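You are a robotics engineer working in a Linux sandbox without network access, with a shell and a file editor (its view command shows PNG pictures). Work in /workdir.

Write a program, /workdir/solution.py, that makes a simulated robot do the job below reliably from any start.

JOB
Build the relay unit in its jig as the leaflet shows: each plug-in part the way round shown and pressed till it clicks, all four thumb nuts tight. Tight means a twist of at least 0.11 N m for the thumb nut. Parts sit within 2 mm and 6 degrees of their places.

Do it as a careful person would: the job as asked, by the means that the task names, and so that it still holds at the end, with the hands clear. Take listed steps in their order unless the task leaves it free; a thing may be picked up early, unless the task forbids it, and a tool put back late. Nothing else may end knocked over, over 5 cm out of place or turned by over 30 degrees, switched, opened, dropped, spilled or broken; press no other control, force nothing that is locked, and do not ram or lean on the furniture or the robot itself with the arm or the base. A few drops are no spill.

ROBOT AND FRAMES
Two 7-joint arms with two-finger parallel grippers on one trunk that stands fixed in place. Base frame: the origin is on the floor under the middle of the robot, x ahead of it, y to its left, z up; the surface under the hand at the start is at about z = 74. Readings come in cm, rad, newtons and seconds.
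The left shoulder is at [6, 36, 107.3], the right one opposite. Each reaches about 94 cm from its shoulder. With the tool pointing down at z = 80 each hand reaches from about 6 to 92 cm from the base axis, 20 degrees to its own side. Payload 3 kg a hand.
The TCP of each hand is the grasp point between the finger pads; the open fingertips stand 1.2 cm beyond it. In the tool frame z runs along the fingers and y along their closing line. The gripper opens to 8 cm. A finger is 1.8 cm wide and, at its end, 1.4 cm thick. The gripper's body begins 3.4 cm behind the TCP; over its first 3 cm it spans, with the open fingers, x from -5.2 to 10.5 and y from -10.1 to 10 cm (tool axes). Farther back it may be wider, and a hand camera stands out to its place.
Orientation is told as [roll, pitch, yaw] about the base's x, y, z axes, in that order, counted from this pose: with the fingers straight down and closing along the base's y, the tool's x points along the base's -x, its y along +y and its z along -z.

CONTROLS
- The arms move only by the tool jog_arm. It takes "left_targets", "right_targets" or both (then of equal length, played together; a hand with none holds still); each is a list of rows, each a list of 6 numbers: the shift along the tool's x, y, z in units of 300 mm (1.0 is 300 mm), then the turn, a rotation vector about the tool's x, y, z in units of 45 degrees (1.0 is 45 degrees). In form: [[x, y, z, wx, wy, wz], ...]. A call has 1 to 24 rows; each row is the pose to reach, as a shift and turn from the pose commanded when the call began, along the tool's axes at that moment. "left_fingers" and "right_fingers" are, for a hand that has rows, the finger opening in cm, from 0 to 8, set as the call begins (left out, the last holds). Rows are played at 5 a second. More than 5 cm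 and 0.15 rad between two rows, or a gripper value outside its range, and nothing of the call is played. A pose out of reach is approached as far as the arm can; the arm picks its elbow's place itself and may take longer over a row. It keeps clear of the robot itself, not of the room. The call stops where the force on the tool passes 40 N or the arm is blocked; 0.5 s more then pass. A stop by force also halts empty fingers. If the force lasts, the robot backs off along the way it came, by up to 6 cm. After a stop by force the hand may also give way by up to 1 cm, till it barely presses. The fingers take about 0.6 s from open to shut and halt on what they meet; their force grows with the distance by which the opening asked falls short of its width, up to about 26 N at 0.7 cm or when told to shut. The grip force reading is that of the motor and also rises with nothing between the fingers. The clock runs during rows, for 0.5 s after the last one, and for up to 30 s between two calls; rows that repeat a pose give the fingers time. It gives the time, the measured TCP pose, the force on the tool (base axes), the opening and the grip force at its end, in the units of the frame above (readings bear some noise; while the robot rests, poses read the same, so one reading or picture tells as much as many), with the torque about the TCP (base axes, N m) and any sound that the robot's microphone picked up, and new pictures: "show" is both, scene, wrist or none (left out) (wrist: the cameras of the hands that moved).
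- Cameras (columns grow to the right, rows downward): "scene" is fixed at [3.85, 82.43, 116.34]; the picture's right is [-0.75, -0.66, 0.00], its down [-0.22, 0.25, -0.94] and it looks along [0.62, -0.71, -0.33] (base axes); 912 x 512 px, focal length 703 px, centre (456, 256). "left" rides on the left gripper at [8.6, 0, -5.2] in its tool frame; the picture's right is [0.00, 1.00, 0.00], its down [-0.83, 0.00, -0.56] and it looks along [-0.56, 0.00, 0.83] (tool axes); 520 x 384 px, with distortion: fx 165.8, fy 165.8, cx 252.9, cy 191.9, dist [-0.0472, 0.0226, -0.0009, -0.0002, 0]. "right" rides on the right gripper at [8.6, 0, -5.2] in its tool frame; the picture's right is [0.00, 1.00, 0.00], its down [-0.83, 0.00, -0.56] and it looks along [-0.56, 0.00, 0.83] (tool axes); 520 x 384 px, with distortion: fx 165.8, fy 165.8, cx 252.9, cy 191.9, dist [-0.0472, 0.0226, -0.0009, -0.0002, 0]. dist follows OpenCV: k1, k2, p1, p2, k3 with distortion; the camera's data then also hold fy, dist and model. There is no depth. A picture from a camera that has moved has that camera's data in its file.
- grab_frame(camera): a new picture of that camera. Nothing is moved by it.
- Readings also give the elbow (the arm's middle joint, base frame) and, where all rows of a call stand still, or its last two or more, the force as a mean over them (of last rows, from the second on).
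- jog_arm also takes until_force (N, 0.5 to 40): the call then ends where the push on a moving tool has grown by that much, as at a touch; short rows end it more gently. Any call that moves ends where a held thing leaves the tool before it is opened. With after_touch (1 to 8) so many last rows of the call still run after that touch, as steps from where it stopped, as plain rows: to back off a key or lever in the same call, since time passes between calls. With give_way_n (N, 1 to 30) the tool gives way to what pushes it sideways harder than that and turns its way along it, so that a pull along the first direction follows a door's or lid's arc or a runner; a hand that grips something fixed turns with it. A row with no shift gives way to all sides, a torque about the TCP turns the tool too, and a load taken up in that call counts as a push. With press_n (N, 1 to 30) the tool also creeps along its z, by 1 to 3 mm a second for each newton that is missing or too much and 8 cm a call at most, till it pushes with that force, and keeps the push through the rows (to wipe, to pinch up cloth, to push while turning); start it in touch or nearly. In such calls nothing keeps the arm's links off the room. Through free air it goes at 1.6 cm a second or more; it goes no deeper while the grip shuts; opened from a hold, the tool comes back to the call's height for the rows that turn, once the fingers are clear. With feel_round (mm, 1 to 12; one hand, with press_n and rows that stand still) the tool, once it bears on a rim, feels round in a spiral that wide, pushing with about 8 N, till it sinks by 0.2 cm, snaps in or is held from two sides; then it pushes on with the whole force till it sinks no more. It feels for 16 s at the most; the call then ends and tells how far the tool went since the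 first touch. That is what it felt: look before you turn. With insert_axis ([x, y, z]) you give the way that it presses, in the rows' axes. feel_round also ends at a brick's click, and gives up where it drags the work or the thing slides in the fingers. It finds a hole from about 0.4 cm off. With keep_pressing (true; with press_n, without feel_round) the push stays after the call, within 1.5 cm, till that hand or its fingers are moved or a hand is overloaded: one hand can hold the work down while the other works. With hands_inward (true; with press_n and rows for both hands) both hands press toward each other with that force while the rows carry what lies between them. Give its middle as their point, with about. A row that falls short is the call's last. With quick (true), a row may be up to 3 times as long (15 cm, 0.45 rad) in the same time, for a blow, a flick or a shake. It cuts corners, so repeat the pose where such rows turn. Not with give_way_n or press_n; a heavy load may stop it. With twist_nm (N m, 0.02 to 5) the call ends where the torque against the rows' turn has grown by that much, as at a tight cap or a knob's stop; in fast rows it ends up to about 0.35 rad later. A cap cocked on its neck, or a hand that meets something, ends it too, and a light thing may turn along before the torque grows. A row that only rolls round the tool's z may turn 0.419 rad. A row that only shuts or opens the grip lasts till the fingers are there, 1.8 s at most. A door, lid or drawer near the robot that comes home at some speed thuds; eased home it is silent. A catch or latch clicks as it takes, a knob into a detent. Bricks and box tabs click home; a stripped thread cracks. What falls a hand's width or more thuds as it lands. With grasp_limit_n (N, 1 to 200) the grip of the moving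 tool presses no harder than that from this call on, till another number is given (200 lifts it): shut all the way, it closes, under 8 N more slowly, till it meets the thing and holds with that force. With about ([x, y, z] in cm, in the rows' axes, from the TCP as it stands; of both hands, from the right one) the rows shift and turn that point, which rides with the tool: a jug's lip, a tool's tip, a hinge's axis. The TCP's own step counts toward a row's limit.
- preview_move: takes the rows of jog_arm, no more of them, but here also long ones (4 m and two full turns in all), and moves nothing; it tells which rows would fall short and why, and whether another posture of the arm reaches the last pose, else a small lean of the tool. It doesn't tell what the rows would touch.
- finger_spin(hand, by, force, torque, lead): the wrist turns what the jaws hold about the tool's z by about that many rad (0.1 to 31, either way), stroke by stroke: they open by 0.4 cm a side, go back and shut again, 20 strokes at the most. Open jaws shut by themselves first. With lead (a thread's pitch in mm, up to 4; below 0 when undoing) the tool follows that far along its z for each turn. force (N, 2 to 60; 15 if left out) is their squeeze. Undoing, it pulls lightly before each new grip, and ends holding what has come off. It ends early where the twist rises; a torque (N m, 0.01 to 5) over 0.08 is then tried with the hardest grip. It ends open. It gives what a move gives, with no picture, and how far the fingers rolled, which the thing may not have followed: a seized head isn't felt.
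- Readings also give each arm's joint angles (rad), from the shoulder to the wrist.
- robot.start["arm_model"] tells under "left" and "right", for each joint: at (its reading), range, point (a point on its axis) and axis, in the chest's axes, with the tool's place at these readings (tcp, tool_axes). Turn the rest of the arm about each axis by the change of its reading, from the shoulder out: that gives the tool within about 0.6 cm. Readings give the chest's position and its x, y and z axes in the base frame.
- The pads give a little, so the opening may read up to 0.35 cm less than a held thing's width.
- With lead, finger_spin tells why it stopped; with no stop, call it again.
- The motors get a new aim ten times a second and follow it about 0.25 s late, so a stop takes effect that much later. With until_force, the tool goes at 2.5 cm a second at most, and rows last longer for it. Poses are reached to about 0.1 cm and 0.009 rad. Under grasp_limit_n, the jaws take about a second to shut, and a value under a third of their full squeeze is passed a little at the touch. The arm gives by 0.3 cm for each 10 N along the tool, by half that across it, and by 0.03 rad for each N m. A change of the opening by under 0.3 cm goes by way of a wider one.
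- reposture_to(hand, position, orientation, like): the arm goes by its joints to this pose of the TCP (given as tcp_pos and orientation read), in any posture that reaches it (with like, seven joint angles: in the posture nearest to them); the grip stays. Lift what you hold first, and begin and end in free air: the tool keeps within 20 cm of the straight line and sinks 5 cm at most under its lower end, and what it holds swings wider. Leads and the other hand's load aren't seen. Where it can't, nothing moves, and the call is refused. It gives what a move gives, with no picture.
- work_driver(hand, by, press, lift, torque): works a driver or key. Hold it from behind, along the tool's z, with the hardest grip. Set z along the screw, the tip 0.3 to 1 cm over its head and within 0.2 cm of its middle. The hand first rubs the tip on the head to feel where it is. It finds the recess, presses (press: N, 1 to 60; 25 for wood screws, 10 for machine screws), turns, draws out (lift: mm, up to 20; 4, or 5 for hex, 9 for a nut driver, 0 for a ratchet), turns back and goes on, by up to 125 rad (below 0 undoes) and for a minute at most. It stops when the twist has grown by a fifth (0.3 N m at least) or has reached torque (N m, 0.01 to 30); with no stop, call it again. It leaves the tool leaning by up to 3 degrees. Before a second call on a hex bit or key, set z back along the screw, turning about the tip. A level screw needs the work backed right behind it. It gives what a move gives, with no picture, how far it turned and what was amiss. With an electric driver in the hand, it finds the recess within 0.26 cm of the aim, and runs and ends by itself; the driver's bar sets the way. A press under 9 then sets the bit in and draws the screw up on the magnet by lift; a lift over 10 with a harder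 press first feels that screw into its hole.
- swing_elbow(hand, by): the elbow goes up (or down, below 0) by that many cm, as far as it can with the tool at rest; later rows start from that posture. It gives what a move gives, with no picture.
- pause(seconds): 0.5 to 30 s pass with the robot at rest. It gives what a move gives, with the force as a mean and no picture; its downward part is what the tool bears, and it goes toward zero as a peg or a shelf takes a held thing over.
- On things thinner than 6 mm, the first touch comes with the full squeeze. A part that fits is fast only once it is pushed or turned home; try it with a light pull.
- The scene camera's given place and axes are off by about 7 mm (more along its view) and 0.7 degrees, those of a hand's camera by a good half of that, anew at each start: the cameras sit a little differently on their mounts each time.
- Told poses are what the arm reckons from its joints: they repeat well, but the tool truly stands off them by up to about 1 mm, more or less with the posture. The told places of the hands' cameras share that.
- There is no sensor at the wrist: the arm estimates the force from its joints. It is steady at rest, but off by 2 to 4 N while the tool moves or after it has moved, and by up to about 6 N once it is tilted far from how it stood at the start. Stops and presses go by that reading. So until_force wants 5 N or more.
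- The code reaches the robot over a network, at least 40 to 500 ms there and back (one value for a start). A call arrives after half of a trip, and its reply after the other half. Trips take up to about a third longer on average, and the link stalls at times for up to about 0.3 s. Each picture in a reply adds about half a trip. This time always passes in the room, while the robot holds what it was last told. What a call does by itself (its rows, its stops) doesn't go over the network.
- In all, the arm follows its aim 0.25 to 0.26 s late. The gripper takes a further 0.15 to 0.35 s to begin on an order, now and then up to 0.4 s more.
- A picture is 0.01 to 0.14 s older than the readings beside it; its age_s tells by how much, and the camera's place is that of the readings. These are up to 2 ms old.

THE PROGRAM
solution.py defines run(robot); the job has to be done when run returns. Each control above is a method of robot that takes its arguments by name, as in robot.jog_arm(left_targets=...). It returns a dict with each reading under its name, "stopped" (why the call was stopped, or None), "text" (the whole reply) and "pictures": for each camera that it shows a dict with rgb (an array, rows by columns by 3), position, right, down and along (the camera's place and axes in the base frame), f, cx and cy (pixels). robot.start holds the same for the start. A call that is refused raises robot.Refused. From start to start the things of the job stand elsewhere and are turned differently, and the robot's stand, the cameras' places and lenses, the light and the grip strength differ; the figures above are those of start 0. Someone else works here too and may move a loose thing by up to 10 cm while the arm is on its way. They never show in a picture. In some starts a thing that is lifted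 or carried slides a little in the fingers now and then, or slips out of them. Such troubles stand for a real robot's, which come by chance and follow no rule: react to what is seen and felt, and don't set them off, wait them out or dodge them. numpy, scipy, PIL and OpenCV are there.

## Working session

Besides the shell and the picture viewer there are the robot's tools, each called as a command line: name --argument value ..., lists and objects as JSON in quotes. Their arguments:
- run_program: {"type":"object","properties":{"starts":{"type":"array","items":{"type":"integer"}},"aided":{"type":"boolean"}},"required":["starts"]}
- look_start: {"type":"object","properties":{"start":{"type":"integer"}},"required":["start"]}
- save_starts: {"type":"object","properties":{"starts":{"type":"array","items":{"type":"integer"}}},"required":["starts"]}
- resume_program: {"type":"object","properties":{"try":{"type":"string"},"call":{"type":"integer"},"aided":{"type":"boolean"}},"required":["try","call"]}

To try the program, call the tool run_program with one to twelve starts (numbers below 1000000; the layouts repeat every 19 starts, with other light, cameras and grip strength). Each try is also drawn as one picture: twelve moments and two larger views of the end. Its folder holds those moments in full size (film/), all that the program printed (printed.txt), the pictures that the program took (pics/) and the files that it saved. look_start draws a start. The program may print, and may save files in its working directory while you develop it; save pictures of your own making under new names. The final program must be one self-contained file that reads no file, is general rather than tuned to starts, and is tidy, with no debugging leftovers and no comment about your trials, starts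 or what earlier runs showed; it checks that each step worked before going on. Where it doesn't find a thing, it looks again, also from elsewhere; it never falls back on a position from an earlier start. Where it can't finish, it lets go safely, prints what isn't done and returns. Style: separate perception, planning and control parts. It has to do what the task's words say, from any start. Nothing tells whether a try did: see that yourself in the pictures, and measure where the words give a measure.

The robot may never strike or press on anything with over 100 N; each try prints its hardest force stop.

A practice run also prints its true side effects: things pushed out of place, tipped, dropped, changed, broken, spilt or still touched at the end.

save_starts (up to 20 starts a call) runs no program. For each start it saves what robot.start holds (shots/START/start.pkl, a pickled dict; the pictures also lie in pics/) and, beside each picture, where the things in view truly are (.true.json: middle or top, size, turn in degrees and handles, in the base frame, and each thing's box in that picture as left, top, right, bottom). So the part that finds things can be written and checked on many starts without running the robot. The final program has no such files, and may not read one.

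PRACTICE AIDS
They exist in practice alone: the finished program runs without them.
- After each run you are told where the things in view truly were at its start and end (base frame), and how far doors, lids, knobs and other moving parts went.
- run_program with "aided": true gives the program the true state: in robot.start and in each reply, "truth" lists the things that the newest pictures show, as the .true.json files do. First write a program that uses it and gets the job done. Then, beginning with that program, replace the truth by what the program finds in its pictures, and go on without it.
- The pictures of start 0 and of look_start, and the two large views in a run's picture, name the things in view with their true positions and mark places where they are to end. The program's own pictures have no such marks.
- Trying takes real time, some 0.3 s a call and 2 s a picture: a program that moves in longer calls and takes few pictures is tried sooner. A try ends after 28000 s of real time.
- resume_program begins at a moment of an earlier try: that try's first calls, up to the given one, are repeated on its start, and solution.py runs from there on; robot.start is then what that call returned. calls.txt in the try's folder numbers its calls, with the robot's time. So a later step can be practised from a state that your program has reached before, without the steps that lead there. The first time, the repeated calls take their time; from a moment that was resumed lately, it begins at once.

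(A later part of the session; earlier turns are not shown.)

```bash
cd /workdir && cat src/a_geometry.py src/b_catalogue.py
```

```text
"""Builds the relay unit in its jig, in the order and the way round that the leaflet shows.

Parts of this file: geometry, catalogue (what the things look like), perception, planning,
control, and the job. Lengths are in cm, poses are 4 x 4 matrices in the robot's base frame.
"""
import functools
import itertools
from dataclasses import dataclass, field

import cv2
import numpy as np
from scipy import ndimage
from scipy.linalg import block_diag
from scipy.spatial.transform import Rotation

# =============================================================================================
# Geometry
# =============================================================================================

X, Y, Z = np.eye(3)


def pose(rotation=np.eye(3), position=(0, 0, 0)):
    result = np.eye(4)
    result[:3, :3] = rotation
    result[:3, 3] = position
    return result


def shift(x=0.0, y=0.0, z=0.0):
    return pose(position=(x, y, z))


def turn(axis, degrees):
    return pose(Rotation.from_rotvec(np.radians(degrees) * np.asarray(axis)).as_matrix())


def inverse(frame):
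    return pose(frame[:3, :3].T, -frame[:3, 3] @ frame[:3, :3])


def carry(frame, points):
    """Points given in a frame, told in the frame's parent."""
    return np.asarray(points) @ frame[:3, :3].T + frame[:3, 3]


def from_step(step):
    """The pose for a shift and a rotation vector."""
    return pose(Rotation.from_rotvec(step[3:]).as_matrix(), step[:3])


def step_between(start, end):
    """Shift and rotation vector that lead from one pose to another, in the first one's axes."""
    relative = inverse(start) @ end
    return np.r_[relative[:3, 3], Rotation.from_matrix(relative[:3, :3]).as_rotvec()]


def separation(first, second):
    """Distance (cm) and angle (degrees) between two poses."""
    step = step_between(first, second)
    return length(step[:3]), np.degrees(length(step[3:]))


def length(vectors):
    return np.linalg.norm(vectors, axis=-1)


def unit(vectors):
    return vectors / np.maximum(length(vectors), 1e-9)[..., None]


def heading(vector):
    return np.degrees(np.arctan2(vector[1], vector[0]))


def lean(frame):
    """Angle between a frame's z axis and the vertical, in degrees."""
    return np.degrees(np.arccos(np.clip(frame[2, 2], -1, 1)))


def wrapped(degrees):
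    return (degrees + 180) % 360 - 180


@dataclass
class Solid:
    """A box, or an upright cylinder that fills it."""
    colour: str
    centre: np.ndarray
    half: np.ndarray
    is_round: bool = False

    def skeleton(self):
        """Points along the solid's edges, corners included."""
        steps = [np.linspace(-half, half, int(min(4 * half, 60)) + 2) for half in self.half]
        if self.is_round:
            angles = spread(np.pi, min(0.8, 0.8 / self.half[0]))
            ring = self.half[0] * np.c_[np.cos(angles), np.sin(angles), 0 * angles]
            return self.centre + np.vstack([ring + z * Z for z in (*steps[2][:-1:3], self.half[2])])
        ends = [(-half, half) for half in self.half]
        return self.centre + [offset for axis in range(3) for offset in
                              itertools.product(*ends[:axis], steps[axis], *ends[axis + 1:])]


def box(colour, x, y, width, depth, bottom, top):
    return Solid(colour, np.array([x, y, (bottom + top) / 2]),
                 np.array([width, depth, top - bottom]) / 2)


def cylinder(colour, x, y, diameter, bottom, top):
    solid = box(colour, x, y, diameter, diameter, bottom, top)
    solid.is_round = True
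    return solid


def spread(half, pitch):
    """Evenly spaced values within +-half that keep off the ends."""
    count = max(1, round(2 * half / pitch))
    return ((np.arange(count) + 0.5) / count * 2 - 1) * half


class Shape:
    """A rigid thing made of solids, with the queries that seeing and planning need."""

    def __init__(self, solids, pitch=0.25):
        self.solids, self.pitch = solids, pitch
        self.colours = [solid.colour for solid in solids]
        self.centres = np.array([solid.centre for solid in solids], np.float32)
        self.halves = np.array([solid.half for solid in solids], np.float32)
        self.is_round = np.array([solid.is_round for solid in solids])
        self.low = (self.centres - self.halves).min(0).astype(float)
        self.high = (self.centres + self.halves).max(0).astype(float)
        self.middle = (self.low + self.high) / 2
        self.radius = length(self.high - self.low) / 2
        self.corners = np.array(list(itertools.product(*zip(self.low, self.high))))
        self.fixed_edges = np.array([[*point, *tangent, index]
                                     for index, solid in enumerate(solids)
                                     for point, tangent in self._edges_of(solid)])

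    def _edges_of(self, solid):
        sides = [(-half, half) if half > 0.03 else (0.0,) for half in solid.half]
        if solid.is_round:
            for angle in spread(np.pi, min(self.pitch / solid.half[0], 0.6)):
                out = np.array([np.cos(angle), np.sin(angle), 0])
                for height in sides[2]:
                    yield solid.centre + solid.half[0] * out + height * Z, np.cross(Z, out)
            return
        for axis in np.flatnonzero(solid.half > 0.16):
            places = list(sides)
            places[axis] = spread(solid.half[axis] - 0.08, self.pitch)
            for offset in itertools.product(*places):
                yield solid.centre + offset, np.eye(3)[axis]

    def edges(self, eye):
        """Points on the edges and on the cylinders' outlines: place, tangent, solid's index."""
        rows = [self.fixed_edges]
        for index in np.flatnonzero(self.is_round & (self.halves[:, 2] > 0.12)):
            centre, half = self.centres[index], self.halves[index]
            towards = (eye - centre) * [1, 1, 0]
            cosine = half[0] / max(length(towards), 1e-6)
            if cosine < 0.9:
                across = np.cross(Z, unit(towards)) * np.sqrt(1 - cosine ** 2)
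                rows.append([[*centre + half[0] * (cosine * unit(towards) + side * across) + z * Z,
                              *Z, index]
                             for side in (-1, 1) for z in spread(half[2], min(self.pitch, 0.3))])
        rows = np.vstack(rows)
        return rows[:, :3], rows[:, 3:6], rows[:, 6].astype(int)

    def cast(self, eye, rays):
        """For each ray: how far it goes (inf on a miss) and the solid that it meets (or -1)."""
        rays = np.where(abs(rays) < 1e-6, 1e-6, rays).astype(np.float32)
        offsets = (self.centres - eye).astype(np.float32)
        enter, leave = [], []
        for axis in range(3):
            middle = offsets[:, axis] / rays[:, axis, None]
            reach = self.halves[:, axis] / abs(rays[:, axis, None])
            enter.append(middle - reach)
            leave.append(middle + reach)
        if self.is_round.any():
            flat, radius = offsets[self.is_round, :2], self.halves[self.is_round, 0]
            square = (rays[:, :2] ** 2).sum(1)[:, None]
            middle = rays[:, :2] @ flat.T / square
            inside = middle ** 2 - ((flat ** 2).sum(1) - radius ** 2) / square
            reach = np.sign(inside) * np.sqrt(abs(inside))
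            enter[0][:, self.is_round], leave[0][:, self.is_round] = middle - reach, middle + reach
        enter = np.maximum(np.maximum(enter[0], enter[1]), enter[2])
        leave = np.minimum(np.minimum(leave[0], leave[1]), leave[2])
        enter[(enter > leave) | (enter < 0)] = np.inf
        distance = enter.min(1)
        return distance, np.where(np.isfinite(distance), enter.argmin(1), -1)


class Bulk:
    """The solids of several placed shapes, for telling how near two such sets come."""

    def __init__(self, placed):
        solids = [(solid, place) for shape, place in placed for solid in shape.solids
                  if solid.half.min() > 0.03]
        self.axes = np.float32([place[:3, :3] for _, place in solids])
        self.centres = np.float32([carry(place, solid.centre) for solid, place in solids])
        self.halves = np.float32([solid.half for solid, _ in solids])
        self.is_round = np.array([solid.is_round for solid, _ in solids])
        self.points = np.float32(np.vstack([carry(place, solid.skeleton) for solid, place in solids]))
        self.low, self.high = self.points.min(0), self.points.max(0)

    def distances(self, points, which=slice(None)):
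        """Signed distances from the points to the solids, one row for each solid."""
        offsets = abs((np.float32(points) - self.centres[which, None]) @ self.axes[which])
        beyond, is_round = offsets - self.halves[which, None], self.is_round[which]
        beyond[is_round, :, 0] += length(offsets[is_round, :, :2]) - offsets[is_round, :, 0]
        beyond[is_round, :, 1] = -1e3
        x, y, z = np.moveaxis(beyond, 2, 0)
        outside = np.sqrt(np.maximum(x, 0) ** 2 + np.maximum(y, 0) ** 2 + np.maximum(z, 0) ** 2)
        return outside + np.minimum(np.maximum(np.maximum(x, y), z), 0)

    def gap(self, place, other, enough=3.0):
        """The gap to another bulk when this one is put at place; no more than enough."""
        back, result = inverse(place), enough
        theirs = carry(back, other.points)
        theirs = theirs[((theirs > self.low - enough) & (theirs < self.high + enough)).all(1)]
        if len(theirs):
            result = min(result, self.distances(theirs).min())
        reach = abs(back[:3, :3] @ other.axes) @ other.halves[:, :, None]
        near = (abs(carry(back, other.centres) - (self.low + self.high) / 2)
                < reach[:, :, 0] + (self.high - self.low) / 2 + max(result, 0)).all(1)
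        if near.any() and result > 0:
            result = min(result, other.distances(carry(place, self.points), near).min())
        return float(result)


# =============================================================================================
# Catalogue. Each thing's frame has the axes of the leaflet's view from above: x to the right,
# y to the back. The origin lies under a small part's foot, and on the top face of a plate.
# =============================================================================================

STUDS = [(-7.1, 4.6), (7.1, 4.6), (-7.8, -4.6), (7.8, -4.6)]
STUD_HEIGHT, COLLAR_HEIGHT, BASE_HEIGHT = 6.0, 0.8, 1.2
BOARD_THICKNESS, COVER_THICKNESS, SPACER_HEIGHT = 0.16, 0.3, 4.0
SIDES = (-1, 1)

JIG = Shape([
    box('black', 0, 0, 20.92, 14.92, -BASE_HEIGHT + 0.04, -0.45),
    box('white', 0, 0, 17.92, 11.93, -0.45, 0),
    *(cylinder('brass', x, y, 1.12, 0, COLLAR_HEIGHT) for x, y in STUDS),
    cylinder('brass', 0, 0, 1.0, 0, COLLAR_HEIGHT),
    *(cylinder('grey', x, y, 0.48, COLLAR_HEIGHT, STUD_HEIGHT) for x, y in STUDS),
    *(box('white', 8.26 * a, 6.53 * b, 3.44, 0.9, -0.45, 0.25) for a in SIDES for b in SIDES),
    *(box('white', 9.53 * a, 5.05 * b, 0.9, 2.06, -0.45, 0.25) for a in SIDES for b in SIDES),
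], pitch=0.5)

BOARD = Shape([
    box('green', 0, 0, 17, 11, -BOARD_THICKNESS, 0),
    box('blue', 0, -0.4, 2.36, 2.36, 0, 2.8),
    box('black', 0, -4.35, 1.18, 0.78, 0, 0.12),
    *(cylinder('brass', x, y, 0.98, 0, 0.01) for x, y in STUDS),
    *(cylinder('any', x, y, 0.55, 0, 0.02) for x, y in STUDS),
    *(box('black', x, 3.1, 1.44, 2.86, 0, 0.66) for x in (-4.5, -1.5, 1.5, 4.5)),
    *(box('green', x, -4.4, 3.24, 1.44, 0, 0.66) for x in (-3.2, 3.2)),
    box('yellow', -6.4, -0.8, 1.02, 2.84, 0, 1.05),
    box('red', -3.7, -0.8, 1.02, 2.84, 0, 1.05),
    box('purple', 3.6, -0.8, 1.08, 3.44, 0, 1.03),
    box('white', 6.6, -0.8, 1.65, 2.8, 0, 1.0),
], pitch=0.35)

COVER = Shape([
    box('any', 0, 0, 17.96, 11.96, -COVER_THICKNESS + 0.03, 0),
    box('dark', 0, 0, 4.3, 1.12, 0, 1.78),
    box('yellow', 0, -4.75, 6.0, 1.36, 0, 0.02),
    *(cylinder('hole', x, y, 0.66, 0, 0.02) for x, y in STUDS),
], pitch=0.35)

RELAY = Shape([box('orange', 0, 0, 1.24, 2.85, 0.62, 2.97), box('black', 0, 0, 1.0, 2.4, 0, 0.62),
               box('white', 0, 0.95, 0.8, 0.68, 2.97, 3.02)])
RED_FUSE, YELLOW_FUSE = (Shape([
    box(colour, 0, 0, 0.84, 2.84, 0.66, 2.67), box('grey', 0, 0, 0.6, 2.4, 0, 0.66),
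    *(box('grey', 0, side, 0.26, 0.4, 2.67, 2.7) for side in SIDES)]) for colour in ('red', 'yellow'))
CARD = Shape([box('purple', -0.26, 0, 0.18, 3.34, 0.66, 3.38), box('purple', 0, 0, 0.6, 3.0, 0, 0.66),
              box('grey', 0.1, 0, 0.54, 2.76, 0.98, 3.06)])
CONVERTER = Shape([box('black', 0, 0, 1.53, 2.63, 0.62, 2.57), box('black', 0, 0, 1.2, 2.3, 0, 0.62),
                   cylinder('white', 0, 0.7, 0.71, 2.58, 2.61), box('dark', 0, 0, 1.53, 2.63, 2.57, 2.58)])
PLUG = Shape([box('green', 0, 0, 3.13, 1.44, 0.6, 2.38), box('black', 0, 0, 2.82, 1.0, 0, 0.6),
              *(cylinder('mark', x, 0.22, 0.28, 2.38, 2.42) for x in spread(1.5, 0.5))])
SPACER = Shape([cylinder('white', 0, 0, 1.19, 0, SPACER_HEIGHT),
                cylinder('dark', 0, 0, 0.53, -0.01, SPACER_HEIGHT + 0.01)])
NUT = Shape([cylinder('brass', 0, 0, 1.96, 0.38, 1.28), cylinder('brass', 0, 0, 1.2, 0, 0.38),
             cylinder('dark', 0, 0, 0.49, -0.01, 1.29)])


@dataclass(eq=False)
class Kind:
    """A sort of part.

    Seats are where its origin belongs, told from the top of the base; entry is how far above a
    seat it meets its socket or stud. Telltales are the solids whose colours give it away, and the
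    handle is what the fingers may grip. A half turn about any of the symmetries changes nothing.
    """
    name: str
    shape: Shape
    seats: list
    entry: float
    clicks: bool = True
    symmetries: tuple = ()
    telltales: tuple = (0,)
    handle: Solid = None

    def __post_init__(self):
        self.handle = self.handle or self.shape.solids[0]
        self.is_plate, self.is_round = self.shape.radius > 5, self.handle.is_round


BOARD_TOP = COLLAR_HEIGHT + BOARD_THICKNESS
SOCKET_FLOOR = BOARD_TOP + 0.35
COVER_TOP = BOARD_TOP + SPACER_HEIGHT + COVER_THICKNESS
MAIN_BOARD = Kind('main board', BOARD, [(0, 0, BOARD_TOP)], STUD_HEIGHT - COLLAR_HEIGHT, clicks=False,
                  telltales=(1,), handle=BOARD.solids[1])
GUARD_COVER = Kind('guard cover', COVER, [(0, 0, COVER_TOP)], STUD_HEIGHT - COVER_TOP + COVER_THICKNESS,
                   clicks=False, telltales=(2, 1), handle=COVER.solids[1])
THUMB_NUT = Kind('thumb nut', NUT, [(*stud, COVER_TOP) for stud in STUDS], STUD_HEIGHT - COVER_TOP,
                 clicks=False, symmetries=(2,))
BUILD_ORDER = [
    MAIN_BOARD,
    Kind('relay', RELAY, [(x, 3.1, SOCKET_FLOOR) for x in (-4.5, -1.5, 1.5, 4.5)], 0.31),
    Kind('yellow fuse', YELLOW_FUSE, [(-6.4, -0.8, SOCKET_FLOOR)], 0.7, symmetries=(2,)),
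    Kind('red fuse', RED_FUSE, [(-3.7, -0.8, SOCKET_FLOOR)], 0.7, symmetries=(2,)),
    Kind('power converter', CONVERTER, [(6.6, -0.8, SOCKET_FLOOR)], 0.65, telltales=(0, 2)),
    Kind('logic card', CARD, [(3.6, -0.8, SOCKET_FLOOR)], 0.68, handle=box('any', 0, 0, 0.72, 3.2, 0.98, 3.06)),
    Kind('terminal plug', PLUG, [(x, -4.4, SOCKET_FLOOR) for x in (-3.2, 3.2)], 0.31),
    Kind('spacer', SPACER, [(*stud, BOARD_TOP) for stud in STUDS], STUD_HEIGHT - BOARD_TOP, clicks=False,
         symmetries=(0, 1, 2)),
    GUARD_COVER,
    THUMB_NUT,
]

# What is fixed to the bench around the jig, told from the point of the bench top under the jig.
BENCH_FRONT, BENCH_BACK, BENCH_LEFT, BENCH_RIGHT = -39.0, 38.0, -56.0, 62.0
MAT_LEFT, MAT_RIGHT = -41.0, 55.0
TRAY_HEIGHT = 0.5
BENCH_TOP = Shape([box('any', 0, -1.5, 240, 80, -3, 0)], pitch=50)
WALL = Shape([box('any', 0, 43.5, 240, 10, 0, 120)], pitch=50)
TRAYS = Shape([
    box('dark', -26.1, -4.5, 19, 17, 0, TRAY_HEIGHT), box('dark', 26, -8, 19, 10, 0, TRAY_HEIGHT),
    *(cylinder('grey', x, -5.5, 0.35, TRAY_HEIGHT, 1.8) for x in (18.8, 23.6, 28.4, 33.2)),
    *(box('black', x, y, 1, 12, 0, 1) for x, y in ((-31, 13.5), (-21, 13.5), (21, 6.5), (31, 6.5))),
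    box('black', -26, 13.5, 9, 2, 0, 0.2), box('black', 26, 6.5, 9, 2, 0, 0.2),
    *(box('grey', 11.6 * side, 0, 2.2, 2.2, 0, 0.7) for side in SIDES)], pitch=0.8)
NEIGHBOUR = Shape([box('motley', -68.3, -5.2, 40, 15.2, 0, 1.2), box('motley', -73, -4, 38, 16, 0, 5.5),
                   box('motley', -68.6, 12, 40, 13, 0, 1.5)], pitch=50)
LEAFLET, LEAFLET_TILT = Shape([box('white', 0, 0, 42.0, 0.02, 0, 30.0)], pitch=1), turn(X, -28)
LEAFLET_BULK = [(Shape([box('motley', 0, 0.25, 42.6, 0.7, -0.4, 30.3)], pitch=50), LEAFLET_TILT),
                (Shape([box('motley', 0, 7.5, 42.4, 15, 0, 0.3), box('motley', 0, 11.5, 22, 8, 0, 13)], pitch=50),
                 shift())]
FURNITURE = [(BENCH_TOP, shift()), (WALL, shift()), (TRAYS, shift()), (NEIGHBOUR, shift()),
             *((shape, shift(-70.8, 18.4) @ place) for shape, place in LEAFLET_BULK)]

# The hand, in the tool frame.
DOWN = pose(np.diag([-1.0, 1.0, -1.0]))
HAND_CAMERA = turn(Y, -34.2) @ turn(Z, 90)
HAND_CAMERA[:3, 3] = 8.63, 0, -5.2
PALM = Shape([box('any', 0, 0, 4.0, 20.4, -6.0, -3.45), box('any', 0, 0, 5.4, 20.8, -12.8, -6.0),
              box('any', -3.9, 0, 2.7, 3.4, -8.5, -4.7), box('any', 0, 0, 7.6, 19, -15.5, -11.2),
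              cylinder('any', 0, 0, 9.2, -27, -11.0)], pitch=50)
HAND_BODY = [
    (PALM, shift()),
    (Shape([box('any', 0, 0, 2.7, 2.7, -2.9, -0.3)], pitch=50), HAND_CAMERA),
    (Shape([box('any', 3, 0, 7, 1.2, -0.6, 0.6)], pitch=50), shift(3, 0, -9.7) @ turn(Y, -24))]


@functools.lru_cache
def fingers(opening, margin=0.0):
    tiers = ((1.8, 1.36, -1.1, 1.2 + margin), (2.0, 2.0, -2.0, -1.1), (2.1, 2.65, -3.6, -2.0))
    return Shape([box('any', 0, side * (opening + thick + margin) / 2, wide + 2 * margin,
                      thick + margin, low, high)
                  for side in SIDES for wide, thick, low, high in tiers], pitch=50)
```

```bash
cd /workdir && cat src/c_views.py src/e_scene.py
```

```text
# =============================================================================================
# Perception
# =============================================================================================

MAT_COLOUR = np.array([101.0, 119.0, 133.0])
HUES = {'orange': (24, 10, 0.33), 'red': (0, 12, 0.35), 'yellow': (48, 10, 0.38),
        'brass': (52, 19, 0.25), 'green': (133, 24, 0.22), 'purple': (264, 22, 0.25),
        'blue': (216, 11, 0.48)}
COLOURS = [*HUES, 'black', 'dark', 'white', 'grey', 'hole', 'mark', 'motley', 'any']


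def ramp(values, zero, one):
    return np.clip((values - zero) / (one - zero), 0, 1)


def likeness(rgb):
    """How much each balanced pixel looks like each of COLOURS, from 0 to 1."""
    hue, saturation, value = np.moveaxis(cv2.cvtColor(rgb, cv2.COLOR_RGB2HSV), 2, 0)
    chroma = saturation * value
    layers = [ramp(abs(wrapped(hue - centre)), 1.5 * width, 0.8 * width)
              * ramp(saturation, least - 0.08, least + 0.08) * ramp(chroma, 7, 16)
              for centre, width, least in HUES.values()]
    neutral, dull = ramp(saturation, 0.19, 0.1), ramp(chroma, 24, 13)
    layers += [dull * ramp(value, 68, 42), dull * ramp(value, 95, 70), neutral * ramp(value, 62, 105),
               ramp(saturation, 0.3, 0.15) * ramp(value, 25, 50), *[np.full_like(value, 0.45)] * 4]
    return np.stack(layers, 2)


@functools.lru_cache(None)
def colour_codes(shape):
    """The index in COLOURS for each solid of a shape, and last that for a miss."""
    return np.array([COLOURS.index(colour) for colour in [*shape.colours, 'any']])


class View:
    """A picture from a hand's camera, with its lens, its place and the hand that is in the way."""

    def __init__(self, picture, side, opening, offset=np.zeros(3), mount=np.eye(4)):
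        axes = np.c_[picture['right'], picture['down'], picture['along']]
        self.told = pose(Rotation.from_matrix(axes).as_matrix(), picture['position'] - offset)
        self.pose, self.tool = self.told @ mount, self.told @ inverse(HAND_CAMERA)
        self.side, self.opening = side, opening
        self.blockers = [(PALM, self.tool), (fingers(round(opening, 1)), self.tool)]
        self.focal = np.array([picture['f'], picture['fy']])
        self.centre = np.array([picture['cx'], picture['cy']]) - 0.5
        self.distortion = np.array(picture['dist'], float)
        self.raw = np.asarray(picture['rgb'], np.uint8)
        self.size = np.array(self.raw.shape[1::-1])
        self.gains = np.ones(3, np.float32)

    @property
    def eye(self):
        return self.pose[:3, 3]

    def likeness(self):
        return np.float16(likeness(cv2.GaussianBlur(self.raw * self.gains, (0, 0), 0.5)))

    def project(self, points):
        local = (points - self.eye) @ self.pose[:3, :3]
        depth = np.maximum(local[..., 2], 0.2 * length(local))
        x, y = local[..., 0] / depth, local[..., 1] / depth
        k1, k2, p1, p2, k3 = self.distortion
        square = x * x + y * y
        radial = 1 + square * (k1 + square * (k2 + square * k3))
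        bent = [x * radial + 2 * p1 * x * y + p2 * (square + 2 * x * x),
                y * radial + 2 * p2 * x * y + p1 * (square + 2 * y * y)]
        return np.stack(bent, -1) * self.focal + self.centre

    def rays(self, pixels):
        bent = ((np.asarray(pixels, float) - self.centre) / self.focal).reshape(-1, 1, 2)
        flat = cv2.undistortPointsIter(bent, np.eye(3), self.distortion, None, None,
                                       (cv2.TERM_CRITERIA_COUNT, 20, 0)).reshape(-1, 2)
        return unit(np.c_[flat, np.ones(len(flat))]) @ self.pose[:3, :3].T

    def contains(self, pixels, margin=3):
        return ((pixels > margin) & (pixels < self.size - 1 - margin)).all(-1)

    def sample(self, pixels):
        """Balanced colours at a 2-d array of pixel places."""
        return cv2.remap(self.raw, pixels.astype(np.float32), None, cv2.INTER_LINEAR,
                         borderMode=cv2.BORDER_REPLICATE).astype(np.float32) * self.gains

    def trace(self, rays, others=()):
        """How far each ray gets before the hand or another thing stops it, and that one's colour."""
        ranges, codes = np.full(len(rays), np.inf), np.full(len(rays), COLOURS.index('any'))
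        for shape, place in [*self.blockers, *others]:
            towards = carry(place, shape.middle) - self.eye
            beside = towards @ towards - shape.radius ** 2
            near = np.flatnonzero(rays @ towards > (np.sqrt(beside) if beside > 0 else -np.inf))
            if len(near):
                reach, solids = shape.cast(carry(inverse(place), self.eye), rays[near] @ place[:3, :3])
                first = reach < ranges[near]
                ranges[near[first]], codes[near[first]] = reach[first], colour_codes(shape)[solids[first]]
        return ranges, codes

    def sees(self, points, others=(), margin=3):
        """Which of the points are in the picture and not hidden."""
        seen, towards = self.contains(self.project(points), margin), points - self.eye
        seen[seen] = self.trace(unit(towards[seen]), others)[0] > length(towards[seen]) - 0.1
        return seen


@dataclass
class EdgeMatches:
    """Points of a shape's edges, and how far (pixels) from each the picture shows an edge."""
    points: np.ndarray
    slopes: np.ndarray
    offsets: np.ndarray
    weights: np.ndarray
    solids: np.ndarray
    is_outline: np.ndarray


def visible_edges(view, shape, place, others):
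    """Edge points in sight: place, pixel, normal in the picture, solid, solids to either side."""
    eye = carry(inverse(place), view.eye)
    local, tangents, solids = shape.edges(eye)
    points = carry(place, local)
    pixels = view.project(points)
    along = view.project(carry(place, local + 0.01 * tangents)) - pixels
    ranges = length(local - eye)
    keep = view.contains(pixels) & (length(along) * ranges > 0.003 * view.focal[0])
    keep[keep] = shape.cast(eye, unit(local[keep] - eye))[0] > ranges[keep] - 0.06
    if not keep.any():
        return None
    points, pixels, solids, ranges = points[keep], pixels[keep], solids[keep], ranges[keep]
    normals = unit(along[keep])[:, ::-1] * [1, -1]
    keep, beside = np.ones(len(points), bool), []
    for side in (-1, 1):
        beside.append(shape.cast(eye, view.rays(pixels + side * normals) @ place[:3, :3])[1])
        keep &= view.trace(view.rays(pixels + 2 * side * normals), others)[0] > ranges - 0.4
    beside = np.stack(beside, 1)
    keep &= (beside == solids[:, None]).any(1) & (colour_codes(shape)[solids] != COLOURS.index('mark'))
    return [each[keep] for each in (points, pixels, normals, solids, beside)] if keep.any() else None


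def match_edges(view, shape, place, reach, others=()):
    """Looks across each visible edge of the shape, up to reach pixels, for the picture's edge."""
    edges = visible_edges(view, shape, place, others)
    if edges is None:
        return None
    points, pixels, normals, solids, beside = edges
    offsets = np.arange(-np.ceil(reach) - 2, np.ceil(reach) + 2.1, 0.5)
    lines = pixels[:, None] + offsets[:, None] * normals[:, None]
    aside = normals[:, None, ::-1] * [1, -1]
    profiles = sum(view.sample(lines + k * aside) for k in (-1.2, -0.4, 0.4, 1.2)) / 4
    contrast = length(profiles[:, 5:-3] + profiles[:, 6:-2] - profiles[:, 3:-5] - profiles[:, 2:-6]) / 3
    offsets = offsets[4:-4]

    codes = colour_codes(shape)[beside]
    alike, rows = likeness(profiles), np.arange(len(points))
    first, second = alike[rows, :, codes[:, 0]], alike[rows, :, codes[:, 1]]
    is_outline = codes[:, 0] != codes[:, 1]
    change = first[:, :-8] - first[:, 8:] + second[:, 8:] - second[:, :-8]
    fitting = np.where(is_outline[:, None], np.clip(0.2 + change, 0.03, 1),
                       0.02 + first[:, :-8] * first[:, 8:])
    merit = contrast / (contrast + 8) * fitting
    merit[:, [0, -1]] = 0
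    merit[:, 1:-1] *= (contrast[:, 1:-1] >= contrast[:, :-2]) & (contrast[:, 1:-1] > contrast[:, 2:])
    best = np.clip((merit * np.exp(-(offsets / reach) ** 2)).argmax(1), 1, len(offsets) - 2)
    before, peak, after = (contrast[rows, best + k] for k in (-1, 0, 1))
    fine = np.clip(0.25 * (after - before) / np.maximum(2 * peak - before - after, 1e-6), -0.25, 0.25)
    slopes = np.stack([((view.project(points + 0.01 * axis) - pixels) * normals).sum(1) / 0.01
                       for axis in (X, Y, Z)], 1)
    weights = merit[rows, best] * ramp(peak, 1.0, 3.0) * np.where(is_outline, 1, 0.4)
    return EdgeMatches(points, slopes, offsets[best] + fine, weights, solids, is_outline)


def leverage(matches, frame):
    """Pixels by which the matched points move for a small step of a frame that carries them."""
    slopes = matches.slopes @ frame[:3, :3]
    return np.c_[slopes, np.cross(carry(inverse(frame), matches.points), slopes)]


def robust_solve(jacobian, offsets, weights, stiffness, pull, scale):
    """Least squares that ignores outliers; stiffness draws the unknowns towards pull."""
    step = np.zeros(len(pull))
    for width in (2 * scale, scale, scale, scale):
        trust = weights / (1 + ((offsets - jacobian @ step) / width) ** 2) ** 2 / max(scale, 0.7) ** 2
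        information = jacobian.T @ (jacobian * trust[:, None]) + stiffness
        step = np.linalg.solve(information, jacobian.T @ (trust * offsets) + stiffness @ pull)
    return step, information


@dataclass
class Fit:
    """A pose found from edges, the share of outline that the pictures bear out, and its spread."""
    pose: np.ndarray
    support: float = 0.0
    covariance: np.ndarray = field(default_factory=lambda: np.eye(6))


def stiffness_of(shifts, degrees, axes=np.eye(3)):
    """The weight of a prior that allows these shifts and turns about the given axes."""
    spreads = np.r_[np.ones(3) * shifts, np.radians(np.ones(3) * degrees)]
    both = np.kron(np.eye(2), axes)
    return both @ np.diag(spreads ** -2.0) @ both.T


def fit_pose(views, shape, guess, reaches=(6, 4, 2.5, 1.5), stiffness=None, others=(), prior=None):
    """Refines a pose until the shape's edges lie on those in the pictures."""
    place, prior = guess, guess if prior is None else prior
    full = np.eye(6 + 3 * len(views)) / 0.02 ** 2
    full[:6, :6] = stiffness_of(1.0, 20) if stiffness is None else stiffness
    for reach in reaches:
        found = [(k, match_edges(view, shape, place, reach, others)) for k, view in enumerate(views)]
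        found = [(k, matches) for k, matches in found if matches is not None]
        if not found:
            return Fit(guess)
        jacobian = np.vstack([np.c_[leverage(matches, place), np.kron(np.eye(len(views))[k], matches.slopes)]
                              for k, matches in found])
        offsets, weights, is_outline = (np.concatenate([getattr(matches, name) for _, matches in found])
                                        for name in ('offsets', 'weights', 'is_outline'))
        pull = np.r_[step_between(place, prior), np.zeros(3 * len(views))]
        step, information = robust_solve(jacobian, offsets, weights, full, pull, 0.5 * reach)
        place = place @ from_step(step[:6])
    borne_out = ramp(weights, 0.02, 0.15) * ramp(abs(offsets - jacobian @ step), 1.2, 0.5)
    support = borne_out[is_outline].sum() / max(is_outline.sum(), 8)
    return Fit(place, support, np.linalg.inv(information)[:6, :6])


def calibrate(views, jig):
    """Finds how a camera truly sits on its hand, and the jig's pose, from views all round the jig."""
    mount, count = np.eye(4), len(views)
    stiffness = block_diag(stiffness_of(2, 10), stiffness_of(0.5, 0.5), *[stiffness_of(0.03, 0.08)] * count)
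    for reach in (10, 7, 5, 3, 2, 1.5, 1.5):
        found = [(k, match_edges(view, JIG, jig, reach)) for k, view in enumerate(views)]
        found = [(k, matches, -leverage(matches, views[k].pose)) for k, matches in found if matches]
        jacobian = np.vstack([np.c_[leverage(matches, jig), of_camera, np.kron(np.eye(count)[k], of_camera)]
                              for k, matches, of_camera in found])
        offsets, weights = (np.concatenate([getattr(matches, name) for _, matches, _ in found])
                            for name in ('offsets', 'weights'))
        pull = np.r_[np.zeros(6), step_between(mount, np.eye(4)), np.zeros(6 * count)]
        step, _ = robust_solve(jacobian, offsets, weights, stiffness, pull, 0.5 * reach)
        jig, mount = jig @ from_step(step[:6]), mount @ from_step(step[6:12])
        for view in views:
            view.pose = view.told @ mount
    return mount, jig


@dataclass(eq=False)
class Part:
    kind: Kind
    pose: np.ndarray
    seat: tuple = None

    @property
    def middle(self):
        return carry(self.pose, self.kind.shape.middle)

    @property
    def placed(self):
        return self.kind.shape, self.pose


class Scene:
    """What is known to be where."""

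    def __init__(self, jig):
        self.leaflet, self.parts = None, []
        self.anchor(jig)

    def anchor(self, jig):
        self.jig = shift(*jig[:3, 3]) @ turn(Z, heading(jig[:, 0]))
        self.bench = self.jig @ shift(z=-BASE_HEIGHT)

    def things(self, *without):
        """Shape and pose of everything but the given parts; the bench top comes first."""
        return [*((shape, self.bench @ place) for shape, place in FURNITURE), (JIG, self.jig),
                *((shape, self.leaflet @ place) for shape, place in LEAFLET_BULK if self.leaflet is not None),
                *(part.placed for part in self.parts if part not in without)]

    def loose(self, kind=None):
        return [part for part in self.parts if part.seat is None and kind in (None, part.kind)]

    def fitted(self, kind=None):
        return [part for part in self.parts if part.seat is not None and kind in (None, part.kind)]

    def open_seats(self, kind):
        return [seat for seat in kind.seats if seat not in [part.seat for part in self.fitted(kind)]]

    def missing(self, kind):
        return len(self.open_seats(kind)) - len(self.loose(kind))

    def discover(self, views, around=None):
        """Adds the missing parts that the pictures show, on the whole bench or around a point."""
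        low, high = np.array([BENCH_LEFT, BENCH_FRONT, 0.3]), np.array([BENCH_RIGHT, BENCH_BACK, 4.2])
        if around is not None:
            x, y, _ = carry(inverse(self.bench), around)
            low[:2], high = np.maximum(low[:2], (x - 18, y - 18)), np.r_[np.minimum(high[:2], (x + 18, y + 18)), 8.5]
        for plates in (True, False):
            kinds = [kind for kind in BUILD_ORDER if kind.is_plate == plates and self.missing(kind)]
            ballot = kinds and Ballot(views, self.things(), self.bench, low, high)
            for kind in sorted(kinds, key=lambda each: len(each.telltales)):
                self.parts += [Part(kind, sighting.pose) for sighting in
                               find_parts(views, ballot, kind, self.missing(kind), self.things())]

    def seat_pose(self, views, part, seat):
        """Where the pictures put a seat: sockets go by the board, all else by the base and its studs."""
        carrier = self.fitted(MAIN_BOARD)[0] if part.kind.clicks else None
        shape, place = carrier.placed if carrier else (JIG, self.jig)
        others = [each for each in self.things(carrier) if each[0] is not JIG]
        fit = fit_pose(views, shape, place, (4, 2.5, 1.5, 1.5), stiffness_of(0.08, 0.15), others)
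        return (fit.pose if fit.support > 0.45 else place) @ shift(*seat) @ shift(z=-BOARD_TOP if carrier else 0)
```

```bash
cd /workdir && cat src/d_finding.py
```

```text
LIKELY, CERTAIN = 0.5, 0.72


def plan_view(view, frame, width, depth, cell):
    """The picture as seen from above on a frame's x-y plane, and where it has anything to show."""
    x, y = np.meshgrid(spread(width / 2, cell), spread(depth / 2, cell))
    points = carry(frame, np.stack([x, y, 0 * x], -1))
    pixels = view.project(points)
    return view.sample(pixels), view.contains(pixels), points


def mat_gains(view, bench, others):
    """Gains that give the bench mat its true colour, or None if too little of it shows."""
    x, y = np.meshgrid(np.arange(MAT_LEFT + 2, MAT_RIGHT - 2), np.arange(BENCH_FRONT, BENCH_BACK - 2))
    points = carry(bench, np.c_[x.ravel(), y.ravel(), np.zeros(x.size)])
    points = points[length(points - view.eye) < 15 + 1.2 * (view.eye[2] - bench[2, 3])]
    points = points[view.sees(points, others, margin=15)]
    if len(points) < 40:
        return None
    return np.float32(MAT_COLOUR / np.median(view.sample(view.project(points)[None])[0] / view.gains, 0))


def find_jig(views, table):
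    """The jig is a bright plate in a dark frame; its studs tell the front from the back."""
    cell, guesses = 0.5, []
    grid = np.stack([*np.meshgrid(spread(13, cell), spread(13, cell)), np.zeros((52, 52))], -1)
    for view in views:
        rgb, _, points = plan_view(view, shift(62, 0, table + BASE_HEIGHT), 90, 110, cell)
        brightness = np.log(rgb.min(2) + 15)
        for yaw in range(-180, 0, 6):
            x, y, _ = np.moveaxis(abs(carry(turn(Z, -yaw), grid)), 2, 0)
            plate = (x < 8.7) & (y < 5.7)
            bars = [(x < 6.3) & (abs(y - 6.7) < 0.5), (y < 3.8) & (abs(x - 9.7) < 0.5)]
            rim = plate & ((x > 7) | (y > 4))
            means = [cv2.filter2D(brightness, -1, np.float32(mask / mask.sum()))
                     for mask in (plate, rim, *bars)]
            score = np.minimum(*means[:2]) - np.maximum(*means[2:])
            best = np.unravel_index(score.argmax(), score.shape)
            guesses.append((score[best], shift(*points[best] - [cell / 2, cell / 2, 0]) @ turn(Z, yaw)))
    guesses.sort(key=lambda guess: -guess[0])
    level = stiffness_of([2, 2, 0.2], [0.2, 0.2, 10])
    return max((fit_pose([view], JIG, guess @ turn(Z, flip), (6, 4, 3, 2, 1.5), level)
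                for _, guess in guesses[:3] for flip in (0, 180) for view in views),
               key=lambda fit: fit.support)


class Ballot:
    """Lets several pictures vote on the colour of each point in a box, leaving known things out."""

    def __init__(self, views, known, frame, low, high):
        axes = [np.arange(start, end, 0.4) for start, end in zip(low, high)]
        self.grid = np.float32(carry(frame, np.stack(np.meshgrid(*axes, indexing='ij'), -1)))
        points, self.voters = self.grid.reshape(-1, 3), []
        for view in views:
            coarse = np.stack(np.meshgrid(*(np.arange(0.5, size, 2) for size in view.size)), -1)
            free, codes = (each.reshape(coarse.shape[:2]) for each in view.trace(view.rays(coarse), known))
            pixels, ranges = view.project(points), length(points - view.eye)
            column, row = np.int16(np.clip(np.rint(pixels), 0, view.size - 1)).T
            seen = view.contains(pixels) & (ndimage.minimum_filter(free, 2)[row // 2, column // 2] > ranges - 0.6)
            weights = np.float32(20 / np.maximum(ranges[seen], 20))
            self.voters.append((view, codes, seen, row[seen], column[seen], weights))

    def shares(self, colour):
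        groups = [('orange', 'yellow', 'brass'), ('black', 'dark'), (colour,)]
        akin = [COLOURS.index(each) for each in ('motley', *next(group for group in groups if colour in group))]
        total, weight = np.zeros(self.grid[..., 0].size), np.full(self.grid[..., 0].size, 0.7)
        for view, codes, seen, row, column, weights in self.voters:
            alike = np.float32(view.likeness[..., COLOURS.index(colour)])[row, column]
            accounted = ndimage.maximum_filter(np.isin(codes, akin), 3)[row // 2, column // 2]
            counts = weights * (1 - accounted * ramp(alike, 0, 0.3))
            total[seen] += alike * counts
            weight[seen] += counts
        return (total / weight).reshape(self.grid.shape[:3])

    def spots(self, colour):
        """The middles of the small volumes that all pictures show in a colour, the clearest first."""
        share = self.shares(colour)
        contrast = ndimage.gaussian_filter(share, 0.7) - 0.7 * ndimage.uniform_filter(share, (15, 15, 1))
        while contrast.max() > 0.12:
            peak = np.unravel_index(contrast.argmax(), contrast.shape)
            around = tuple(slice(max(index - 12, 0), index + 13) for index in peak[:2])
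            excess = np.maximum(share[around] - 0.65 * share[peak], 0)
            blobs, _ = ndimage.label(excess > 0)
            excess *= blobs == blobs[peak[0] - around[0].start, peak[1] - around[1].start, peak[2]]
            spot = np.average(self.grid[around].reshape(-1, 3), 0, excess.ravel())
            for centre in (spot, self.grid[peak]):
                contrast[length(self.grid[:, :, 0, :2] - centre[:2]) < 1.7] = 0
            yield spot


class Patches:
    """The pixels round a spot in several pictures, for judging poses of a shape by colour."""

    def __init__(self, views, centre, radius, others):
        self.patches = []
        for view in views:
            distance = length(centre - view.eye)
            ball = view.project(centre + radius * unit(np.array(list(itertools.product((-1, 0, 1), repeat=3)))))
            low, high = np.maximum(ball.min(0), 0), np.minimum(ball.max(0), view.size)
            stride = max(1, int(np.sqrt(abs(np.prod(high - low)) / 900)))
            pixels = np.stack(np.meshgrid(*(np.arange(int(a), b, stride) for a, b in zip(low, high))), -1)
            pixels = pixels[view.contains(pixels)].astype(int)
            if len(pixels):
                rays = view.rays(pixels)
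                ranges, codes = view.trace(rays, others)
                alike = np.float32(view.likeness[pixels[:, 1], pixels[:, 0]])
                rival = np.maximum(alike[np.arange(len(codes)), codes], 0.5)
                area = (stride * distance / view.focal[0]) ** 2
                self.patches.append((view.eye, rays, ranges, (alike - 0.5 * (0.4 + rival)[:, None]) * area, area))

    def judge(self, shape, place, support=0.0):
        """A sighting whose gain is the area (square cm) that speaks for the pose less that against it."""
        gain = whole = 0.0
        for eye, rays, ranges, gains, area in self.patches:
            reach, solids = shape.cast(carry(inverse(place), eye), rays @ place[:3, :3])
            shown = np.flatnonzero(reach < np.minimum(ranges + 0.5, 1e3))
            codes = colour_codes(shape)[solids[shown]]
            telling = codes < COLOURS.index('hole')
            gain += gains[shown[telling], codes[telling]].sum()
            whole += area * telling.sum()
        return Sighting(place, gain, whole, support)


def best_views(views, point, others, count):
    """The nearest views that see a point, from directions that differ."""
    probes = point + 0.5 * np.vstack([np.eye(3), -X, -Y])
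    merits = {view: view.sees(probes, others, 8).mean() / length(point - view.eye) ** 2 for view in views}
    chosen = []
    while len(chosen) < count and merits and max(merits.values()) > 0:
        chosen.append(max(merits, key=merits.get))
        del merits[chosen[-1]]
        for view in merits:
            merits[view] *= min(1, 0.3 + length(unit(view.eye - point) - unit(chosen[-1].eye - point)))
    return chosen


def height_under(point, others):
    """The height of the first surface under a point."""
    return point[2] - min(shape.cast(carry(inverse(place), point), -place[None, 2, :3])[0][0]
                          for shape, place in others)


def resting_turns(kind):
    """The ways that a part can lie on a level surface: a list for each side, upright first."""
    sides = [turn(X, 0), turn(X, 90), turn(X, 180), turn(Y, 90), turn(X, -90), turn(Y, -90)]
    count = 1 if kind.is_plate else 3 - (0 in kind.symmetries) if kind.is_round else 6 - 2 * len(kind.symmetries)
    return [[turn(Z, yaw) @ side for yaw in range(0, 1 if kind.is_round and abs(side[2, 2]) > 0.5 else 360, 15)]
            for side in sides[:count]]


def mark_contrast(views, kind, place, others):
    """How much lighter the marks on a part's top are than their places after a half turn."""
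    marks = np.array([solid.centre for solid in kind.shape.solids[2:] if solid.colour in ('white', 'mark')])
    total, weight = 0.0, 1e-9
    for view in views if len(marks) and not kind.is_plate else ():
        points = carry(place, np.stack([marks, marks * [-1, -1, 1]]))
        seen = view.sees(points[0] + 0.1 * Z, others) & view.sees(points[1] + 0.1 * Z, others)
        lightness = np.log(view.sample(view.project(points)).min(2) + 10)
        towards = view.eye - points[0, 0]
        trust = ramp(unit(towards) @ place[:3, 2], 0.25, 0.7) / length(towards) ** 2
        total, weight = total + trust * (lightness[0] - lightness[1])[seen].sum(), weight + trust * seen.sum()
    return total / weight


def half_turns(kind, place):
    """The poses that differ from one by a half turn of the part's body."""
    body = kind.shape.solids[0].centre * [0, 0, 1]
    axes = [2] if kind.is_plate else [axis for axis in range(3) if axis not in kind.symmetries]
    return [place @ shift(*body) @ turn(np.eye(3)[axis], 180) @ shift(*-body)
            for axis in (axes[:1] if kind.symmetries else axes)]


@dataclass(eq=False)
class Sighting:
    """A part's pose, and how well the pictures' colours and edges bear it out."""
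    pose: np.ndarray
    gain: float
    area: float
    support: float = 0.0

    @property
    def quality(self):
        return self.support + min(self.gain / max(self.area, 1) - 0.15, 0) * 2

    @property
    def merit(self):
        return max(self.gain, 0) * (0.1 + self.support) * (1.2 if lean(self.pose) < 30 else 1)


def climb(patches, shape, guess):
    """Slides and turns a guess on the level while that makes its colours fit better."""
    best = patches.judge(shape, guess)
    for size in (1, 1, 0.5, 0.5):
        middle = shift(*carry(best.pose, shape.middle))
        moves = [middle @ move @ inverse(middle) for step in (-size, size)
                 for move in (shift(x=0.45 * step), shift(y=0.45 * step), turn(Z, 8 * step))]
        best = max([best, *(patches.judge(shape, move @ best.pose) for move in moves)], key=lambda each: each.gain)
    return best


def settle(views, kind, guess, others):
    """Refines the pose of a resting part, and lays it level where the pictures allow that."""
    loose = stiffness_of([1, 1, 0.3], [10, 10, 20], guess[:3, :3].T)
    free = fit_pose(views, kind.shape, guess, (8, 6, 4, 2.5, 1.5) if kind.is_plate else (5, 3, 2, 1.5), loose, others)
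    upwards = max((sign * axis for axis in free.pose[:3, :3].T for sign in SIDES), key=lambda axis: axis[2])
    if free.support < 0.4 or upwards[2] < np.cos(np.radians(1.2 if kind.is_plate else 13)):
        return free
    middle = carry(free.pose, kind.shape.middle)
    level = from_step(np.r_[middle, np.cross(upwards, Z)]) @ shift(*-middle) @ free.pose
    gap = carry(level, kind.shape.corners)[:, 2].min() - height_under(middle, others)
    level[2, 3] -= gap if abs(gap) < 0.25 else 0
    firm = stiffness_of([1, 1, 0.06], [0.2, 0.2, 20], level[:3, :3].T)
    fit = fit_pose(views, kind.shape, level, (3, 2, 1.5), firm, others)
    return fit if fit.support > free.support - 0.07 else free


def nearest_twin(kind, place, reference):
    """Of the poses in which a symmetric part looks the same, the one nearest to the reference."""
    twins = [place, *(place @ shift(*kind.shape.middle) @ turn(np.eye(3)[axis], 180) @ shift(*-kind.shape.middle)
                      for axis in kind.symmetries)]
    if kind.is_round:
        twins = [twin @ turn(Z, heading(reference[:3, 1] @ twin[:3, :3]) - 90) for twin in twins]
    return min(twins, key=lambda twin: separation(twin, reference)[1])


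def recognise(views, kind, spot, anchor, others, hints=()):
    """The likeliest pose of a part that has its anchor point at about the spot."""
    shape, views = kind.shape, best_views(views, spot, others, 4)
    patches = Patches(views, spot, length(shape.corners - anchor).max() + 0.8, others)
    ground = height_under(spot + 0.2 * Z, others)

    def rested(rotation):
        guess = shift(*spot) @ rotation @ shift(*-anchor)
        gap = carry(guess, shape.corners)[:, 2].min() - ground
        return patches.judge(shape, shift(z=-min(gap, 0) if kind.is_plate else -gap) @ guess)

    def refined(guess):
        fit = settle(views, kind, guess, others)
        return patches.judge(shape, fit.pose, fit.support)

    guesses = [climb(patches, shape, max(map(rested, side), key=lambda each: each.gain).pose)
               for side in resting_turns(kind)]
    best = max([*(refined(each.pose) if each.gain > -0.05 * each.area else each for each in guesses),
                *map(refined, hints)], key=lambda each: each.merit)
    if best.merit > 0:
        best = max([best, *map(refined, half_turns(kind, best.pose))], key=lambda each: each.merit)
    if mark_contrast(views, kind, best.pose, others) < 0:
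        best.pose = best.pose @ turn(Z, 180)
    standard = turn(Z, heading(best.pose[:3, 2])) @ turn(Y, min(lean(best.pose), 90))
    best.pose = nearest_twin(kind, best.pose, hints[0] if hints else standard)
    return best


def find_parts(views, ballot, kind, count, known):
    """Sightings of up to count parts of a kind, besides the known things."""
    sightings = []
    for telltale in (kind.shape.solids[index] for index in kind.telltales):
        taken = Bulk(known)
        spots = (spot for spot in ballot.spots(telltale.colour) if taken.distances(spot[None]).min() > 0.05)
        for spot in itertools.islice(spots, count + 6):
            if sum(each.quality > CERTAIN for each in sightings) >= count:
                break
            sighting = recognise(views, kind, spot, telltale.centre, known)
            middle = carry(sighting.pose, kind.shape.middle)
            if sighting.quality > LIKELY and taken.distances(middle[None]).min() > 0.2:
                same = [each for each in sightings if length(carry(each.pose, kind.shape.middle) - middle) < 1.1]
                sightings = [*(each for each in sightings if each not in same),
                             max([sighting, *same], key=lambda each: each.quality)]
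    return sorted(sightings, key=lambda each: -each.quality)[:count]


def find_leaflet(views, bench, others):
    """The middle of the foot of the leaflet, which stands somewhere behind the jig."""
    upright = stiffness_of([5, 5, 0.1], [0.1, 0.1, 10], (bench @ LEAFLET_TILT)[:3, :3].T)
    fits = [fit_pose(views, LEAFLET, bench @ shift(x, y) @ LEAFLET_TILT, (12, 8, 4, 2), upright, others)
            for x in range(-5, 20, 4) for y in (14, 17, 20)]
    return max(fits, key=lambda fit: fit.support).pose @ inverse(LEAFLET_TILT)


def fit_in_hand(view, kind, held):
    """Where a held part sits in the tool frame. It may have slid or swung between the pads."""
    def fitted(guess, reaches, slide, swing):
        between_pads = stiffness_of([slide, 0.08, slide], [0.7, swing, 0.7], guess[:3, :3].T)
        return fit_pose([view], kind.shape, view.tool @ guess, reaches, between_pads)

    fit = fitted(held, (5, 3, 2, 1.5), 0.1, 2.5)
    if fit.support < 0.8:
        slid = max((fitted(shift(x, 0, z) @ turn(Y, swing) @ held, (9, 6, 4, 2, 1.5), 0.5, 12)
                    for x, z in ((0, 0), (0, 0.6), (0.6, 0), (-0.6, 0), (0, -0.5)) for swing in (0, -20, 20)),
                   key=lambda each: each.support)
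        fit = slid if slid.support > fit.support + 0.12 else fit
    return Fit(inverse(view.tool) @ fit.pose, fit.support)
```

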